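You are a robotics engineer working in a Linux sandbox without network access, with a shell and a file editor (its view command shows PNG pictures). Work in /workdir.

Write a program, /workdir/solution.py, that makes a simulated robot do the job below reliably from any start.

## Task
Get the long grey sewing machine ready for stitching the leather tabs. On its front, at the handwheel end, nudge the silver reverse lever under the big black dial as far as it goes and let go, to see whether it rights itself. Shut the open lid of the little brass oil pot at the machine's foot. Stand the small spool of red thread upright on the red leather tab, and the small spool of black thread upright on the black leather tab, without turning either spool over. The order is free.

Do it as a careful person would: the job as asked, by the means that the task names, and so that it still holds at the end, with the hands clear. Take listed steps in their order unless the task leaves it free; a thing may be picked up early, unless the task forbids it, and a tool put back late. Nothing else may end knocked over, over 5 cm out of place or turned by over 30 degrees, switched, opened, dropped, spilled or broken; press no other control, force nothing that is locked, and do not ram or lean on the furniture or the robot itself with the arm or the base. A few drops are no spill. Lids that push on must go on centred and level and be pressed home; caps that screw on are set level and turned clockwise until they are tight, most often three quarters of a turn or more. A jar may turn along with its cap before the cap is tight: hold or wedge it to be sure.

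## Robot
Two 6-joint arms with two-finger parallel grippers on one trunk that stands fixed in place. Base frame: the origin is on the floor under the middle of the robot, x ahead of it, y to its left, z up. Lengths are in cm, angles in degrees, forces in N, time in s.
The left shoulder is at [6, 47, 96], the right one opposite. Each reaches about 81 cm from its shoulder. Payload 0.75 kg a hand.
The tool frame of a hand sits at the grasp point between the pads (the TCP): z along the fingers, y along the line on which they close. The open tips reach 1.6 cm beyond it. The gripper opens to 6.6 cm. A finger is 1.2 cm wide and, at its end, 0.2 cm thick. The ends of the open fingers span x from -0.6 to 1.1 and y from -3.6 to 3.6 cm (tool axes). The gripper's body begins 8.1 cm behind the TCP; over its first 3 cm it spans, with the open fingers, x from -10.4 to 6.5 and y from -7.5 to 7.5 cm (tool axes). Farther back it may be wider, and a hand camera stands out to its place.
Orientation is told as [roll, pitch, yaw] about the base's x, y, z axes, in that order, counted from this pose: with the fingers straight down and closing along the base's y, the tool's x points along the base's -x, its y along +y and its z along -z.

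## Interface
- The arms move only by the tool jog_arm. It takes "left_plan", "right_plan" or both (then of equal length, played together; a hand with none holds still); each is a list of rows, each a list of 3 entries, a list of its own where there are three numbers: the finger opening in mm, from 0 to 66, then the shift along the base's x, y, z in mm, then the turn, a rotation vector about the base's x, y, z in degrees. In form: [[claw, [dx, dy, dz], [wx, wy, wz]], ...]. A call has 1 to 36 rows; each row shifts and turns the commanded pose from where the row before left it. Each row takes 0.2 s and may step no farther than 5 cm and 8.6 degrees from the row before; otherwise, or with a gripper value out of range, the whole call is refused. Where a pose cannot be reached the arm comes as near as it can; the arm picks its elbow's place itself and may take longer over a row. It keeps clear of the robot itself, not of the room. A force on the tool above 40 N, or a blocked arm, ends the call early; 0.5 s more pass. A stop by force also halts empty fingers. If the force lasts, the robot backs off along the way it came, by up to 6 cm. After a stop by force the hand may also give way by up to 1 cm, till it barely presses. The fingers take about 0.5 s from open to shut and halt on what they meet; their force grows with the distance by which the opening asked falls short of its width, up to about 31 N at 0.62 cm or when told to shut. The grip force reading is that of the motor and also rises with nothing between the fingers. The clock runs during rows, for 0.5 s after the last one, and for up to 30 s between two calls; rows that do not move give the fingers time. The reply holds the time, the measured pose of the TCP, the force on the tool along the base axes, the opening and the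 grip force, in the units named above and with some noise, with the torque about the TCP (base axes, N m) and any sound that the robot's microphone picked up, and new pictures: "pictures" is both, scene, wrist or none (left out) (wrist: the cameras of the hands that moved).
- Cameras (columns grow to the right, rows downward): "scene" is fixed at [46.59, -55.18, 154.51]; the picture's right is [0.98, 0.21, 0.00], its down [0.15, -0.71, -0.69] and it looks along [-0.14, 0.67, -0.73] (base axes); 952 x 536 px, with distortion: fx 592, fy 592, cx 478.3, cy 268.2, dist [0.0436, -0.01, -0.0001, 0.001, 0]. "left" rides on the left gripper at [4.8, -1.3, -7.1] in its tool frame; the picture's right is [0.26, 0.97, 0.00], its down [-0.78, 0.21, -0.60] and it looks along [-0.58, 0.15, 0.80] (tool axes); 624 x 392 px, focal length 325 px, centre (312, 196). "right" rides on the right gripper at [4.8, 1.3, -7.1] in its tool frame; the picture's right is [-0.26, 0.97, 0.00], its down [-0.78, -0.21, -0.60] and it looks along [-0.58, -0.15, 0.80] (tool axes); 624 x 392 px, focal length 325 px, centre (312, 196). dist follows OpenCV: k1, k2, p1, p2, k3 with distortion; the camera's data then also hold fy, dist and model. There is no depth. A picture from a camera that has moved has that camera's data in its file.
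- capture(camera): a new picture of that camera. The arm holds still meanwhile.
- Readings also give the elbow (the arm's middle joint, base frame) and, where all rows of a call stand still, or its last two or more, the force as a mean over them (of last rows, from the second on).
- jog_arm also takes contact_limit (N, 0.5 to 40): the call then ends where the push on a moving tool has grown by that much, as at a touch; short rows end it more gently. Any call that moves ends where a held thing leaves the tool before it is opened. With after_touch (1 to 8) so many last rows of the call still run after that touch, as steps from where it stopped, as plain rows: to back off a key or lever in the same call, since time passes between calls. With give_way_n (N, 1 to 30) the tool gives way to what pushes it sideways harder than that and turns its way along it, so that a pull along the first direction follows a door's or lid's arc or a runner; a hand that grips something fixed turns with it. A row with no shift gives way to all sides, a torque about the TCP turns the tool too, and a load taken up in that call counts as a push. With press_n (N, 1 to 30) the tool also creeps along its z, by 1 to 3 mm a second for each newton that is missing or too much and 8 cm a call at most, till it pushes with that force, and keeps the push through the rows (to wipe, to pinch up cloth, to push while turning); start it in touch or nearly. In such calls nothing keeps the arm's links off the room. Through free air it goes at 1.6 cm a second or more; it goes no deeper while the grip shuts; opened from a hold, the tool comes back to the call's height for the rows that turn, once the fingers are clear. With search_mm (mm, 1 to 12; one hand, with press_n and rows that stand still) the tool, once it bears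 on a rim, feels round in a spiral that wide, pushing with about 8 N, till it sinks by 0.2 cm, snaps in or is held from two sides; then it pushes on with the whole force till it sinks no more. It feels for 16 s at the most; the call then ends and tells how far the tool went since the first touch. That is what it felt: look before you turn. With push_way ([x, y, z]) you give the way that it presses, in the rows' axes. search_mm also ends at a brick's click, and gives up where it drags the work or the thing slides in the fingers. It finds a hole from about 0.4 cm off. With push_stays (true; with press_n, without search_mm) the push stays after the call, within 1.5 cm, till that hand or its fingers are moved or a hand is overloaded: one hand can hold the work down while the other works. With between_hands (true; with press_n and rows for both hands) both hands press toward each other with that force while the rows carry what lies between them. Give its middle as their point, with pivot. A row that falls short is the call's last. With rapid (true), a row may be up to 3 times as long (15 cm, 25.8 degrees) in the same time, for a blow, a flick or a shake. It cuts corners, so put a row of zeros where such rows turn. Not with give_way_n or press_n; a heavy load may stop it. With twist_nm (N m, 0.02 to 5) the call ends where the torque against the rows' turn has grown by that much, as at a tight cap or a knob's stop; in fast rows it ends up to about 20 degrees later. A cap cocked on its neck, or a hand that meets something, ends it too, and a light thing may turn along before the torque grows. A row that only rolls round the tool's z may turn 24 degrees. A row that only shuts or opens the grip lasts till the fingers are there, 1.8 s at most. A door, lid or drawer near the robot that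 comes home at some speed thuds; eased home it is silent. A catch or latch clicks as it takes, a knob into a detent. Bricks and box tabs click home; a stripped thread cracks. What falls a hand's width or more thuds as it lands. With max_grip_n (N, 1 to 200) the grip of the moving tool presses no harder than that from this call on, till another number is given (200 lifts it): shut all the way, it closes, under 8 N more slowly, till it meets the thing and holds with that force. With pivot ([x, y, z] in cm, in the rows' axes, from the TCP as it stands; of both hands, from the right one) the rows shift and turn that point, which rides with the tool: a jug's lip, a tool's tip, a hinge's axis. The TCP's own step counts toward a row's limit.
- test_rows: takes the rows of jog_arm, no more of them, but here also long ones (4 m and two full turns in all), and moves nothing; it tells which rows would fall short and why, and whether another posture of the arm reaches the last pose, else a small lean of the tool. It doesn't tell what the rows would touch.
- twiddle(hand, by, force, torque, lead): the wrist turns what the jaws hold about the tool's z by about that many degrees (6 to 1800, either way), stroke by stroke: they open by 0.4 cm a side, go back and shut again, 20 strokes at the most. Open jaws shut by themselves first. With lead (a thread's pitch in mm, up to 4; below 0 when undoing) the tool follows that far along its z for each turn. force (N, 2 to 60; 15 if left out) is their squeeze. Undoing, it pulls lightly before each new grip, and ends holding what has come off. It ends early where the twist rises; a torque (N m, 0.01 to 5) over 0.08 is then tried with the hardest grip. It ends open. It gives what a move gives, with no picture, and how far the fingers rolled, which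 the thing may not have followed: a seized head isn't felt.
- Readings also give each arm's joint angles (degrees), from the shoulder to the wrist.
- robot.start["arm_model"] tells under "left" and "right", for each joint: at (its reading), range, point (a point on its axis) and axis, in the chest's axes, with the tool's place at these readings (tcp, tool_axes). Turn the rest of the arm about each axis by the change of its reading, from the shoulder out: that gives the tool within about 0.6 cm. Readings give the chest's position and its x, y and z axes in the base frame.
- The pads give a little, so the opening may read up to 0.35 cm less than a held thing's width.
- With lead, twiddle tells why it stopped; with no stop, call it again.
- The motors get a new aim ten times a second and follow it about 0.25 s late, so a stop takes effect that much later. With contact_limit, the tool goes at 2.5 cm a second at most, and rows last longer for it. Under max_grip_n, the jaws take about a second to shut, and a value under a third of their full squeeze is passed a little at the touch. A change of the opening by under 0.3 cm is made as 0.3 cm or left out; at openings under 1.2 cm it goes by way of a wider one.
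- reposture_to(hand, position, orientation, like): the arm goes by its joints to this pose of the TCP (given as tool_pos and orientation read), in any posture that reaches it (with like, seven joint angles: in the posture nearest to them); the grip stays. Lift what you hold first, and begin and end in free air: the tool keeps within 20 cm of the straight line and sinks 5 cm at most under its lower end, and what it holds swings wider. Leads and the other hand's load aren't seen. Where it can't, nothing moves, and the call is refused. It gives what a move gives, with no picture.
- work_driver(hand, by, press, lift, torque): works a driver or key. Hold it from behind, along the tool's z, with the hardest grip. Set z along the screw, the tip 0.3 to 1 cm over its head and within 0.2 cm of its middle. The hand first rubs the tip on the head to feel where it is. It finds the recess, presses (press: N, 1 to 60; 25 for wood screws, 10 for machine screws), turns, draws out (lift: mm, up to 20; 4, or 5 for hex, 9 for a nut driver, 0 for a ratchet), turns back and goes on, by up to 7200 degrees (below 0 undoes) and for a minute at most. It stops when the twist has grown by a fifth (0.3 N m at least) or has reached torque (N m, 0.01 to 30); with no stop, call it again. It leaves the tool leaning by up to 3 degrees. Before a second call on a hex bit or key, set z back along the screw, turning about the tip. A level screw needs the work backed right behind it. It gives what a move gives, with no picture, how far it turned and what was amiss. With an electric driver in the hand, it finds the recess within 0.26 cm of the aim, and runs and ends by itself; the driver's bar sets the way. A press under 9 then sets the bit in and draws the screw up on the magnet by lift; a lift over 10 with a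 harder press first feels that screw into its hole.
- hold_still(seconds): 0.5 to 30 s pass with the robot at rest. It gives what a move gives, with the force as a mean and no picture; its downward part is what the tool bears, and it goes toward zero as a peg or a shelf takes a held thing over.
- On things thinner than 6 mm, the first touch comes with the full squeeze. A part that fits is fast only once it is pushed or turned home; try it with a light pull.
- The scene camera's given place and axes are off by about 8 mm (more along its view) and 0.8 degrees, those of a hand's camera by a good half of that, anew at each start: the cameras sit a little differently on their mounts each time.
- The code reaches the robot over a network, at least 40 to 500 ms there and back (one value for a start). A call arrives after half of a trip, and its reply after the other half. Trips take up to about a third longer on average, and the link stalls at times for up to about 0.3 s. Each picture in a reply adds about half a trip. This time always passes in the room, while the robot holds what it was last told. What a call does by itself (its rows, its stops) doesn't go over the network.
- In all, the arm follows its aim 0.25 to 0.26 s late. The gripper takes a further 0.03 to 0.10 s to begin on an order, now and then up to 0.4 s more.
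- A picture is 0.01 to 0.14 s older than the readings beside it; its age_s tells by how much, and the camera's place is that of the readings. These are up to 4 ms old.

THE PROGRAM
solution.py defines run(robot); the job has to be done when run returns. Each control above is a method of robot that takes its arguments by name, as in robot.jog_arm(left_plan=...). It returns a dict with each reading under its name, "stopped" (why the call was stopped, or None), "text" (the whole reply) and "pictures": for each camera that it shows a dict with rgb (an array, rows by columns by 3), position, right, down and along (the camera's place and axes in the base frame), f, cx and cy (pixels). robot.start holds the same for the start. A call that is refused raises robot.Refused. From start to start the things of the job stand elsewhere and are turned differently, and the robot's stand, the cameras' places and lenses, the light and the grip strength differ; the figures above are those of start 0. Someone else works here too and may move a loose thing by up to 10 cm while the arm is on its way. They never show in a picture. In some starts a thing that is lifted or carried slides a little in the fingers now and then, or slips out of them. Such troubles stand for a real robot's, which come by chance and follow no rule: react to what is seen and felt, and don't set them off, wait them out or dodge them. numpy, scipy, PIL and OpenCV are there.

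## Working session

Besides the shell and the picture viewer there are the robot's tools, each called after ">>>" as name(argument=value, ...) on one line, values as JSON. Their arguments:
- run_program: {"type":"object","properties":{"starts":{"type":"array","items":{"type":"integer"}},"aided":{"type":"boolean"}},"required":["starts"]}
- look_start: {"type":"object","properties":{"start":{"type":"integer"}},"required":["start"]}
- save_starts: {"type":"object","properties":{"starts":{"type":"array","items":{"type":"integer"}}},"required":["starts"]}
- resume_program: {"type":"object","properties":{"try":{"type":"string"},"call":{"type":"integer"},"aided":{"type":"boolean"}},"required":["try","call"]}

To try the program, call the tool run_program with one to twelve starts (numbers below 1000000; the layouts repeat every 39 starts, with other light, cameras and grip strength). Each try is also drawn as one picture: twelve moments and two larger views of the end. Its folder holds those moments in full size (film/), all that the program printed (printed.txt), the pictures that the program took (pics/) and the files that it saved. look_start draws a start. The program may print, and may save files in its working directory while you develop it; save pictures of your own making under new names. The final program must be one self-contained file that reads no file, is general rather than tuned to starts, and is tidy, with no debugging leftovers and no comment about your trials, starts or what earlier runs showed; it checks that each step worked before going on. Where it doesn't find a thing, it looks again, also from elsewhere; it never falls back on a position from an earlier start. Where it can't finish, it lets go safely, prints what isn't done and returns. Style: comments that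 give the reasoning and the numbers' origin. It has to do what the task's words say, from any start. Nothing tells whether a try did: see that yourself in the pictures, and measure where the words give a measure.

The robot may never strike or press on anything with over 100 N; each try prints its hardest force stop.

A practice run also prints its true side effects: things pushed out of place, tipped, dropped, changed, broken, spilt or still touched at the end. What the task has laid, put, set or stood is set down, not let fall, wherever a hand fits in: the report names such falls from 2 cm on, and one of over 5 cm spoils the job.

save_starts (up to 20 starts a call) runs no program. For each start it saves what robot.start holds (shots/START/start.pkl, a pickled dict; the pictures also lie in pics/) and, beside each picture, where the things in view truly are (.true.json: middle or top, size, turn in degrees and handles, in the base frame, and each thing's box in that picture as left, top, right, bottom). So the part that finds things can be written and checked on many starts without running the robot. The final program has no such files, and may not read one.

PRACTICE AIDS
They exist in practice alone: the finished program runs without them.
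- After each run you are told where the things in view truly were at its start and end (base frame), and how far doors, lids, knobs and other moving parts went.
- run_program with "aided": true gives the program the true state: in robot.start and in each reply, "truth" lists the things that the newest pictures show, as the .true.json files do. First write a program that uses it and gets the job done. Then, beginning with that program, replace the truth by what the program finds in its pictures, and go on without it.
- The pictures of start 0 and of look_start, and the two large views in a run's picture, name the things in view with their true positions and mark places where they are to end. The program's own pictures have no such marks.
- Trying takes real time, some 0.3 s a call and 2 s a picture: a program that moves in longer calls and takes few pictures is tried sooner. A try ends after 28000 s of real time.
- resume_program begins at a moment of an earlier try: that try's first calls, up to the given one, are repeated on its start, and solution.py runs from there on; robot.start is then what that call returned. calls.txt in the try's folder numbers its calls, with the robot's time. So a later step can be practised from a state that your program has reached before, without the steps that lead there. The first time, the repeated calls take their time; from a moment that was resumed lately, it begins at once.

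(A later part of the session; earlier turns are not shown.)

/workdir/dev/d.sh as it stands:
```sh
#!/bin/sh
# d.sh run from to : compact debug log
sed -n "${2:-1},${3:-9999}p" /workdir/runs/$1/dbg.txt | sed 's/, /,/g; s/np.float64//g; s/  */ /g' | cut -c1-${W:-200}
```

>>> run_program(starts=[9,10,18,11,8,20], aided=true)

```text
start 9: the program ran to its end; ended at 175 s after 120 calls; force stops 0; side effects: none; picture: runs/009_start9/film.png
truly, at the start (base frame, cm): reverse lever middle [52.8, 7.5, 87.1], turned to -0.0 degrees (shut 0.0, open 22.0); oil reservoir lid middle [53.3, 0.1, 91.2], turned to 110.0 degrees (shut 0.0, open 110.0); thread spool middle [52.7, -11.9, 84.1], turned 114.0 degrees; leather tab middle [33.4, -17.0, 82.1], turned -173.0 degrees; thread spool middle [50.5, -16.9, 84.1], turned -20.0 degrees; leather tab middle [32.0, -3.0, 82.3], turned -180.0 degrees; thread take-up lever middle [56.4, 67.1, 100.9], turned to 0.0 degrees (shut 0.0, open 45.0); thread tension knob middle [55.6, 63.6, 96.7], turned to 120.0 degrees (shut 0.0, open 240.0); walking foot screw middle [61.0, 72.1, 105.5], turned to 120.0 degrees (shut 0.0, open 240.0); foot pressure screw middle [61.9, 70.2, 106.7], turned to 120.0 degrees (shut 0.0, open 240.0); air valve ball middle [36.9, 83.2, 82.0], slid to -0.0 (shut 0.0, open 0.2); loose elastic cord middle [44.6, 54.2, 82.2]; needle bar middle [61.6, 71.6, 88.6], slid to 0.0 (shut 0.0, open 2.8); handwheel middle [61.2, -11.2, 98.4], turned to 0.0 degrees (shut 0.0, open 360.0); loose elastic cord middle [44.4, 49.5, 82.1]; presser foot middle [63.1, 71.6, 85.8], slid to 0.79 (shut 0.0, open 1.1)
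truly, at the end (base frame, cm): reverse lever middle [52.8, 7.5, 87.1], turned to -0.0 degrees (shut 0.0, open 22.0); oil reservoir lid middle [53.3, -3.5, 88.6], turned to -0.0 degrees (shut 0.0, open 110.0); thread spool middle [33.0, -16.8, 84.4], turned 110.0 degrees; leather tab middle [33.4, -17.0, 82.1], turned -173.0 degrees; thread spool middle [32.4, -3.4, 84.6], turned 7.0 degrees; leather tab middle [32.1, -2.8, 82.3], turned 180.0 degrees; loose elastic cord middle [44.4, 49.5, 82.1]; loose elastic cord middle [44.6, 54.2, 82.2]; thread tension knob middle [55.6, 63.6, 96.7], turned to 120.0 degrees (shut 0.0, open 240.0); thread take-up lever middle [56.4, 67.1, 100.9], turned to 0.0 degrees (shut 0.0, open 45.0); foot pressure screw middle [61.9, 70.2, 106.7], turned to 120.0 degrees (shut 0.0, open 240.0); walking foot screw middle [61.0, 72.1, 105.5], turned to 120.0 degrees (shut 0.0, open 240.0); wound bobbin middle [62.2, 22.9, 105.0], turned 90.0 degrees; bobbin winder latch middle [63.7, 25.0, 105.0], turned to 0.0 degrees (shut 0.0, open 46.0); elastic cord middle [64.7, 44.6, 83.1]
truly, parts that move: reverse lever turns from 0 (shut) to 22 (open) degrees: -0 at the start, -0 to 22 on the way, -0 at the end; oil reservoir lid turns from 0 (shut) to 110 (open) degrees: 110 at the start, -0 to 110 on the way, -0 at the end; thread take-up lever turns from 0 (shut) to 45 (open) degrees: 0 at the start, 0 to 0 on the way, 0 at the end; thread tension knob turns from 0 (shut) to 240 (open) degrees: 120 at the start, 120 to 120 on the way, 120 at the end; walking foot screw turns from 0 (shut) to 240 (open) degrees: 120 at the start, 120 to 120 on the way, 120 at the end; foot pressure screw turns from 0 (shut) to 240 (open) degrees: 120 at the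 start, 120 to 120 on the way, 120 at the end; air valve ball slides from 0 (shut) to 2 (open) mm: -0 at the start, -0 to -0 on the way, -0 at the end; needle bar slides from 0 (shut) to 28 (open) mm: 0 at the start, 0 to 0 on the way, 0 at the end
The reverse lever went to its stop and was let go; it righted itself.
The oil pot is shut.
Both spools stand on their tabs.
The machine is ready.

start 10: the program ran to its end; ended at 174 s after 115 calls; force stops 0; side effects: none; picture: runs/009_start10/film.png
truly, at the start (base frame, cm): reverse lever middle [52.8, 17.5, 87.1], turned to -0.0 degrees (shut 0.0, open 22.0); oil reservoir lid middle [53.3, 10.1, 91.2], turned to 110.0 degrees (shut 0.0, open 110.0); thread spool middle [56.4, -4.0, 84.1], turned -122.0 degrees; leather tab middle [38.9, -16.8, 82.1], turned 17.0 degrees; thread spool middle [36.3, -5.7, 84.1], turned 173.0 degrees; leather tab middle [32.0, 7.0, 82.3], turned -180.0 degrees; thread take-up lever middle [56.4, 77.1, 100.9], turned to 0.0 degrees (shut 0.0, open 45.0); thread tension knob middle [55.6, 73.6, 96.7], turned to 120.0 degrees (shut 0.0, open 240.0); loose elastic cord middle [44.6, 64.2, 82.2]; foot pressure screw middle [61.9, 80.2, 106.7], turned to 120.0 degrees (shut 0.0, open 240.0); loose elastic cord middle [44.4, 59.5, 82.1]; handwheel middle [61.2, -1.2, 98.4], turned to 0.0 degrees (shut 0.0, open 360.0); stitch length dial middle [54.8, 17.5, 92.5], turned to 60.0 degrees (shut 0.0, open 120.0); presser foot middle [63.1, 81.6, 85.8], slid to 0.79 (shut 0.0, open 1.1); bobbin slide plate middle [60.4, 85.0, 82.1], slid to 0.0 (shut 0.0, open 5.0)
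truly, at the end (base frame, cm): reverse lever middle [52.8, 17.5, 87.1], turned to -0.0 degrees (shut 0.0, open 22.0); oil reservoir lid middle [53.3, 6.5, 88.6], turned to -0.0 degrees (shut 0.0, open 110.0); thread spool middle [39.0, -16.9, 84.4], turned -136.0 degrees; leather tab middle [38.9, -16.8, 82.1], turned 17.0 degrees; thread spool middle [31.8, 7.3, 84.6], turned -169.0 degrees; leather tab middle [31.9, 7.0, 82.3], turned -179.0 degrees; loose elastic cord middle [44.4, 59.5, 82.1]; wound bobbin middle [62.2, 32.9, 105.0], turned 90.0 degrees; bobbin winder latch middle [63.7, 35.0, 105.0], turned to 0.0 degrees (shut 0.0, open 46.0); loose elastic cord middle [44.6, 64.2, 82.2]; thread tension knob middle [55.6, 73.6, 96.7], turned to 120.0 degrees (shut 0.0, open 240.0); thread take-up lever middle [56.4, 77.1, 100.9], turned to 0.0 degrees (shut 0.0, open 45.0); thin cord middle [53.2, 29.4, 82.7]; thin cord middle [53.3, 29.4, 82.4]; thin cord middle [53.4, 29.1, 82.7]; thin cord middle [53.3, 29.1, 82.4]
truly, parts that move: reverse lever turns from 0 (shut) to 22 (open) degrees: -0 at the start, -0 to 22 on the way, -0 at the end; oil reservoir lid turns from 0 (shut) to 110 (open) degrees: 110 at the start, -0 to 110 on the way, -0 at the end; thread take-up lever turns from 0 (shut) to 45 (open) degrees: 0 at the start, 0 to 0 on the way, 0 at the end; thread tension knob turns from 0 (shut) to 240 (open) degrees: 120 at the start, 120 to 120 on the way, 120 at the end; foot pressure screw turns from 0 (shut) to 240 (open) degrees: 120 at the start, 120 to 120 on the way, 120 at the end; handwheel turns from 0 (shut) to 360 (open) degrees: 0 at the start, 0 to 0 on the way, 0 at the end; stitch length dial turns from 0 (shut) to 120 (open)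 degrees: 60 at the start, 60 to 60 on the way, 60 at the end; presser foot slides from 0 (shut) to 11 (open) mm: 7.9 at the start, 7.9 to 7.9 on the way, 7.9 at the end
The reverse lever went to its stop and was let go; it righted itself.
The oil pot is shut.
Both spools stand on their tabs.
The machine is ready.

start 18: the program ran to its end; ended at 186 s after 125 calls; force stops 0; side effects: none; picture: runs/009_start18/film.png
truly, at the start (base frame, cm): reverse lever middle [52.8, 17.5, 87.1], turned to -0.0 degrees (shut 0.0, open 22.0); oil reservoir lid middle [53.3, 10.1, 91.2], turned to 110.0 degrees (shut 0.0, open 110.0); thread spool middle [31.8, -10.7, 84.1], turned 49.0 degrees; leather tab middle [34.1, -19.1, 82.1], turned -163.0 degrees; thread spool middle [53.5, 0.3, 84.1], turned 103.0 degrees; leather tab middle [32.0, 7.0, 82.3], turned -180.0 degrees; stitch length dial middle [54.8, 17.5, 92.5], turned to 60.0 degrees (shut 0.0, open 120.0); winder tension knob middle [64.6, 23.4, 107.7], turned to 90.0 degrees (shut 0.0, open 180.0); thin cord middle [54.1, 24.8, 83.0]; thin cord middle [54.2, 23.7, 82.8]; thin cord middle [53.9, 25.4, 82.9]; thin cord middle [53.7, 26.1, 82.8]; thin cord middle [53.8, 25.1, 82.7]; thin cord middle [54.1, 24.2, 82.7]; thin cord middle [53.7, 26.5, 82.9]; thin cord middle [54.3, 23.8, 82.7]
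truly, at the end (base frame, cm): reverse lever middle [52.8, 17.5, 87.1], turned to -0.0 degrees (shut 0.0, open 22.0); oil reservoir lid middle [53.3, 6.5, 88.6], turned to -0.0 degrees (shut 0.0, open 110.0); thread spool middle [34.4, -18.9, 84.4], turned 39.0 degrees; leather tab middle [34.1, -19.1, 82.1], turned -163.0 degrees; thread spool middle [32.0, 7.3, 84.6], turned 138.0 degrees; leather tab middle [32.0, 7.1, 82.3], turned -180.0 degrees; bobbin winder latch middle [63.7, 35.0, 105.0], turned to 0.0 degrees (shut 0.0, open 46.0); thin cord middle [53.2, 29.4, 82.7]; thin cord middle [53.3, 29.4, 82.4]; thin cord middle [53.4, 29.1, 82.7]; thin cord middle [53.3, 29.1, 82.4]; thin cord middle [53.3, 28.7, 82.2]; thin cord middle [53.5, 28.7, 82.4]; winder tension knob middle [64.6, 23.4, 107.7], turned to 90.0 degrees (shut 0.0, open 180.0); thin cord middle [53.6, 27.7, 82.6]; thin cord middle [53.7, 27.8, 82.5]
truly, parts that move: reverse lever turns from 0 (shut) to 22 (open) degrees: -0 at the start, -0 to 22 on the way, -0 at the end; oil reservoir lid turns from 0 (shut) to 110 (open) degrees: 110 at the start, -0 to 110 on the way, -0 at the end; stitch length dial turns from 0 (shut) to 120 (open) degrees: 60 at the start, 60 to 60 on the way, 60 at the end; winder tension knob turns from 0 (shut) to 180 (open) degrees: 90 at the start, 90 to 90 on the way, 90 at the end; handwheel turns from 0 (shut) to 360 (open) degrees: 0 at the start, 0 to 0 on the way, 0 at the end; machine power switch turns from -12 (shut) to 12 (open) degrees: -12 at the start, -12 to -12 on the way, -12 at the end; bobbin winder latch turns from 0 (shut) to 46 (open) degrees: 0 at the start, 0 to 0 on the way, 0 at the end; thread tension knob turns from 0 (shut) to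 240 (open) degrees: 120 at the start, 120 to 120 on the way, 120 at the end
The reverse lever went to its stop and was let go; it righted itself.
The oil pot is shut.
Both spools stand on their tabs.
The machine is ready.

start 11: the program ran to its end; ended at 132 s after 73 calls; force stops 0; side effects: none; picture: runs/009_start11/film.png
truly, at the start (base frame, cm): reverse lever middle [57.8, 22.5, 87.1], turned to -0.0 degrees (shut 0.0, open 22.0); oil reservoir lid middle [58.3, 15.1, 91.2], turned to 110.0 degrees (shut 0.0, open 110.0); thread spool middle [55.8, -2.1, 84.1], turned -89.0 degrees; leather tab middle [42.3, -4.5, 82.1], turned 99.0 degrees; thread spool middle [53.9, -7.8, 84.1], turned 47.0 degrees; leather tab middle [37.0, 12.0, 82.3], turned -180.0 degrees; handwheel middle [66.2, 3.8, 98.4], turned to 0.0 degrees (shut 0.0, open 360.0); loose elastic cord middle [49.6, 69.2, 82.2]; loose elastic cord middle [49.4, 64.6, 82.1]; thread tension knob middle [60.6, 78.6, 96.7], turned to 120.0 degrees (shut 0.0, open 240.0); stitch length dial middle [59.8, 22.5, 92.5], turned to 60.0 degrees (shut 0.0, open 120.0)
truly, at the end (base frame, cm): reverse lever middle [57.8, 22.5, 87.1], turned to -0.0 degrees (shut 0.0, open 22.0); oil reservoir lid middle [58.3, 11.5, 88.6], turned to -0.0 degrees (shut 0.0, open 110.0); thread spool middle [55.8, -2.1, 84.1], turned -89.0 degrees; leather tab middle [42.3, -4.5, 82.1], turned 99.0 degrees; thread spool middle [53.9, -7.8, 84.1], turned 47.0 degrees; leather tab middle [37.0, 12.0, 82.3], turned -180.0 degrees; wound bobbin middle [67.2, 37.9, 105.0], turned 90.0 degrees; bobbin winder latch middle [68.7, 40.0, 105.0], turned to 0.0 degrees (shut 0.0, open 46.0);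 thin cord middle [58.2, 34.4, 82.7]; thin cord middle [58.4, 34.1, 82.7]; thin cord middle [58.2, 34.5, 82.4]; thin cord middle [58.3, 34.1, 82.4]; thin cord middle [58.3, 33.7, 82.2]; thin cord middle [58.5, 33.8, 82.4]; thin cord middle [58.5, 32.7, 82.6]; stitch length dial middle [59.8, 22.5, 92.5], turned to 60.0 degrees (shut 0.0, open 120.0)
truly, parts that move: reverse lever turns from 0 (shut) to 22 (open) degrees: -0 at the start, -0 to 22 on the way, -0 at the end; oil reservoir lid turns from 0 (shut) to 110 (open) degrees: 110 at the start, -0 to 110 on the way, -0 at the end; handwheel turns from 0 (shut) to 360 (open) degrees: 0 at the start, 0 to 0 on the way, 0 at the end; thread tension knob turns from 0 (shut) to 240 (open) degrees: 120 at the start, 120 to 120 on the way, 120 at the end; stitch length dial turns from 0 (shut) to 120 (open) degrees: 60 at the start, 60 to 60 on the way, 60 at the end; winder tension knob turns from 0 (shut) to 180 (open) degrees: 90 at the start, 90 to 90 on the way, 90 at the end; machine power switch turns from -12 (shut) to 12 (open) degrees: -12 at the start, -12 to -12 on the way, -12 at the end; bobbin winder latch turns from 0 (shut) to 46 (open) degrees: 0 at the start, 0 to 0 on the way, 0 at the end
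The reverse lever went to its stop and was let go; it righted itself.
Trouble: the lid does not look shut.
Trouble: the lid does not look shut.
Trouble: the lid does not look shut.
Trouble: no hand can look there.
Trouble: no hand can look there.
Trouble: no hand can look there.
Trouble: no hand can look there.
Trouble: no hand can look there.
Trouble: no hand can look there.
Trouble: no hand can look there.
Trouble: no hand can look there.
Not done: the oil pot is not shut; the spools do not both stand on their tabs.

start 8: the program ran to its end; ended at 191 s after 122 calls; force stops 0; side effects: none; picture: runs/009_start8/film.png
truly, at the start (base frame, cm): reverse lever middle [52.8, 12.5, 87.1], turned to -0.0 degrees (shut 0.0, open 22.0); oil reservoir lid middle [53.3, 5.1, 91.2], turned to 110.0 degrees (shut 0.0, open 110.0); thread spool middle [46.3, -13.0, 84.1], turned -131.0 degrees; leather tab middle [36.3, -21.8, 82.1], turned -82.0 degrees; thread spool middle [47.8, -6.3, 84.1], turned 100.0 degrees; leather tab middle [32.0, 2.0, 82.3], turned -180.0 degrees; stitch length dial middle [54.8, 12.5, 92.5], turned to 60.0 degrees (shut 0.0, open 120.0); handwheel middle [61.2, -6.2, 98.4], turned to 0.0 degrees (shut 0.0, open 360.0); winder tension knob middle [64.6, 18.5, 107.7], turned to 90.0 degrees (shut 0.0, open 180.0); thin cord middle [54.2, 18.7, 82.8]; thin cord middle [54.1, 19.8, 83.0]; thin cord middle [54.3, 18.8, 82.7]; thin cord middle [54.1, 19.2, 82.7]; thin cord middle [54.3, 18.6, 82.5]; thin cord middle [54.6, 17.8, 82.5]; thin cord middle [54.4, 17.9, 82.3]
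truly, at the end (base frame, cm): reverse lever middle [52.8, 12.5, 87.1], turned to -0.0 degrees (shut 0.0, open 22.0); oil reservoir lid middle [53.3, 1.5, 88.6], turned to -0.0 degrees (shut 0.0, open 110.0); thread spool middle [36.3, -21.4, 84.4], turned -131.0 degrees; leather tab middle [36.3, -21.8, 82.1], turned -82.0 degrees; thread spool middle [31.8, 2.5, 84.6], turned 118.0 degrees; leather tab middle [32.1, 2.2, 82.3], turned -180.0 degrees; loose elastic cord middle [44.4, 54.6, 82.1]; loose elastic cord middle [44.6, 59.2, 82.2]; thread tension knob middle [55.6, 68.6, 96.7], turned to 120.0 degrees (shut 0.0, open 240.0); thread take-up lever middle [56.4, 72.1, 100.9], turned to 0.0 degrees (shut 0.0, open 45.0); wound bobbin middle [62.2, 27.9, 105.0], turned 90.0 degrees; bobbin winder latch middle [63.7, 30.0, 105.0], turned to 0.0 degrees (shut 0.0, open 46.0); thin cord middle [53.2, 24.4, 82.7]; thin cord middle [53.3, 24.5, 82.4]; thin cord middle [53.4, 24.1, 82.7]; thin cord middle [53.3, 24.1, 82.4]
truly, parts that move: reverse lever turns from 0 (shut) to 22 (open) degrees: -0 at the start, -0 to 22 on the way, -0 at the end; oil reservoir lid turns from 0 (shut) to 110 (open) degrees: 110 at the start, -0 to 110 on the way, -0 at the end; stitch length dial turns from 0 (shut) to 120 (open) degrees: 60 at the start, 60 to 60 on the way, 60 at the end; handwheel turns from 0 (shut) to 360 (open) degrees: 0 at the start, 0 to 0 on the way, 0 at the end; winder tension knob turns from 0 (shut) to 180 (open) degrees: 90 at the start, 90 to 90 on the way, 90 at the end; bobbin winder latch turns from 0 (shut) to 46 (open) degrees: 0 at the start, 0 to 0 on the way, 0 at the end; machine power switch turns from -12 (shut) to 12 (open) degrees: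 -12 at the start, -12 to -12 on the way, -12 at the end; thread tension knob turns from 0 (shut) to 240 (open) degrees: 120 at the start, 120 to 120 on the way, 120 at the end
The reverse lever went to its stop and was let go; it righted itself.
The oil pot is shut.
Both spools stand on their tabs.
The machine is ready.

start 20: the program ran to its end; ended at 171 s after 119 calls; force stops 0; side effects: none; picture: runs/009_start20/film.png
truly, at the start (base frame, cm): reverse lever middle [52.8, 7.5, 87.1], turned to -0.0 degrees (shut 0.0, open 22.0); oil reservoir lid middle [53.3, 0.1, 91.2], turned to 110.0 degrees (shut 0.0, open 110.0); thread spool middle [54.1, -18.0, 84.1], turned -113.0 degrees; leather tab middle [34.0, -19.9, 82.1], turned -68.0 degrees; thread spool middle [40.4, -27.8, 84.1], turned -171.0 degrees; leather tab middle [32.0, -3.0, 82.3], turned -180.0 degrees; thread take-up lever middle [56.4, 67.1, 100.9], turned to 0.0 degrees (shut 0.0, open 45.0); thread tension knob middle [55.6, 63.6, 96.7], turned to 120.0 degrees (shut 0.0, open 240.0); foot pressure screw middle [61.9, 70.2, 106.7], turned to 120.0 degrees (shut 0.0, open 240.0); loose elastic cord middle [44.6, 54.2, 82.2]; loose elastic cord middle [44.4, 49.5, 82.1]; presser foot middle [63.1, 71.6, 85.8], slid to 0.79 (shut 0.0, open 1.1); bobbin slide plate middle [60.4, 75.0, 82.1], slid to 0.0 (shut 0.0, open 5.0); handwheel middle [61.2, -11.2, 98.4], turned to 0.0 degrees (shut 0.0, open 360.0); stitch length dial middle [54.8, 7.5, 92.5], turned to 60.0 degrees (shut 0.0, open 120.0); elastic cord middle [64.7, 44.6, 83.1]
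truly, at the end (base frame, cm): reverse lever middle [52.8, 7.5, 87.1], turned to -0.0 degrees (shut 0.0, open 22.0); oil reservoir lid middle [53.3, -3.5, 88.6], turned to -0.0 degrees (shut 0.0, open 110.0); thread spool middle [34.1, -20.9, 84.4], turned -100.0 degrees; leather tab middle [34.0, -19.9, 82.1], turned -68.0 degrees; thread spool middle [31.6, -2.9, 84.6], turned -140.0 degrees; leather tab middle [32.0, -2.9, 82.3], turned -180.0 degrees; loose elastic cord middle [44.4, 49.5, 82.1]; thread tension knob middle [55.6, 63.6, 96.7], turned to 120.0 degrees (shut 0.0, open 240.0); loose elastic cord middle [44.6, 54.2, 82.2]; foot pressure screw middle [61.9, 70.2, 106.7], turned to 120.0 degrees (shut 0.0, open 240.0); bobbin winder latch middle [63.7, 25.0, 105.0], turned to 0.0 degrees (shut 0.0, open 46.0); wound bobbin middle [62.2, 22.9, 105.0], turned 90.0 degrees
truly, parts that move: reverse lever turns from 0 (shut) to 22 (open) degrees: -0 at the start, -0 to 22 on the way, -0 at the end; oil reservoir lid turns from 0 (shut) to 110 (open) degrees: 110 at the start, -0 to 110 on the way, -0 at the end; thread take-up lever turns from 0 (shut) to 45 (open) degrees: 0 at the start, 0 to 0 on the way, 0 at the end; thread tension knob turns from 0 (shut) to 240 (open) degrees: 120 at the start, 120 to 120 on the way, 120 at the end; foot pressure screw turns from 0 (shut) to 240 (open) degrees: 120 at the start, 120 to 120 on the way, 120 at the end; presser foot slides from 0 (shut) to 11 (open) mm: 7.9 at the start, 7.9 to 7.9 on the way, 7.9 at the end; bobbin slide plate slides from 0 (shut) to 50 (open) mm: 0 at the start, 0 to 0 on the way, 0 at the end; handwheel turns from 0 (shut) to 360 (open) degrees: 0 at the start, 0 to 0 on the way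, 0 at the end
The reverse lever went to its stop and was let go; it righted itself.
The oil pot is shut.
Both spools stand on their tabs.
The machine is ready.
```

```bash
cd /workdir; grep -h "looks shut" runs/009*/dbg.txt | sed 's/, /,/g' | paste - - ; grep -h "^tips\|^swing\|^stance" runs/009*/dbg.txt | sed 's/, /,/g' | paste - - - - - - -; dev/d.sh 009_start11 | grep -v "^ jog\|route" | sed -n '/^look_at left.*26 .*35.0/,$p' | head -8;  python3 dev/lg.py 009_start11 lid
```

```text
open lid looks shut False [0.61,0.11,0.16,1.0]	lid looks shut True [0.54,0.0,0.59,0.07]
open lid looks shut False [0.43,0.02,0.65,1.0]	lid looks shut False [0.79,0.0,0.53,0.23]
open lid looks shut True [0.61,0.0,1.0,0.06]	lid looks shut False [0.75,0.0,0.61,0.27]
open lid looks shut True [0.6,0.0,1.0,0.08]	lid looks shut False [0.75,0.0,0.57,0.18]
open lid looks shut False [0.54,0.03,0.59,1.0]	lid looks shut True [1.0,0.0,0.98,0.04]
open lid looks shut False [0.62,0.07,0.12,1.0]	lid looks shut True [1.0,0.0,1.0,0.0]
open lid looks shut False [0.61,0.05,0.22,1.0]	lid looks shut True [1.0,0.0,0.98,0.0]
open lid looks shut False [0.81,0.24,0.59,0.93]	lid looks shut True [1.0,0.0,1.0,0.0]
stance [2.7,3.1,-8.2,48.0]	tips [-1.19,11.85,6.9]	tips [-1.18,11.55,4.09] True 24.9	swing 3 0.63	stance [2.6,3.1,-3.0,48.0]	tips [-0.63,6.29,10.24]	tips [0.13,-1.18,7.54] 12.5
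stance [2.6,3.0,5.7,48.0]	tips [-1.19,11.94,6.61]	tips [-0.98,11.89,3.45] True 22.98	swing 0 0.8	stance [2.6,2.9,-9.3,48.0]	tips [-0.5,6.25,10.2]	tips [0.17,-1.09,7.25] 13.31
stance [2.6,2.9,-9.3,48.0]	tips [-0.53,6.34,10.16]	tips [0.2,-1.14,6.93] 16.71	stance [2.6,2.9,-9.3,48.0]	tips [-0.62,6.37,10.22]	tips [0.28,-1.28,7.08] 9.99	stance [2.6,3.2,-1.0,48.0]
tips [-1.24,11.99,6.74]	tips [-1.06,11.95,3.52] True 23.91	swing 0 0.63	stance [2.6,3.0,-5.8,48.0]	tips [-0.51,6.37,10.16]	tips [0.08,-0.93,7.25] 11.42	stance [2.6,3.0,-9.4,48.0]
tips [-1.29,11.88,6.67]	tips [-1.02,11.76,3.93] True 22.46	swing 0 0.87	stance [2.2,2.7,-13.2,48.0]	tips [-0.42,6.38,10.19]	tips [-0.03,-1.11,7.59] 7.71	stance [2.6,3.1,-5.1,48.0]
tips [-1.01,11.87,6.84]	tips [-0.79,11.8,3.79] True 24.67	swing 0 0.5	stance [2.4,2.9,-9.5,48.0]	tips [-0.26,6.33,10.32]	tips [-0.15,-0.91,7.37] 14.18	stance [2.6,3.0,-9.2,48.0]
tips [-1.16,11.97,6.73]	tips [-0.94,11.77,3.53] True 19.06	swing 0 0.68	stance [2.0,2.4,-22.7,48.0]	tips [-0.43,6.22,10.27]	tips [0.29,-1.22,7.21] 23.12	
look_at left [0.0,8.0,9.5] 26 [2.7,13.8,-17.9,35.0]
M left [58.14,11.77,82.39] [0.22,-0.54,0.59] [0.89,0.29,0.14] [0.77,1.0] [0.69,0.84]
lid looks shut False [0.79,0.0,0.53,0.23]
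TROUBLE the lid does not look shut
look_at left [0.0,8.0,9.5] 20 [2.6,7.8,-14.4,48.0]
M left [58.22,12.19,82.06] [0.08,0.43,-0.33] [0.86,0.44,-1.12] [0.77,0.88] [0.82,0.93]
open lid looks shut True [0.61,0.0,1.0,0.06]
stance [2.6,2.9,-9.3,48.0]
```

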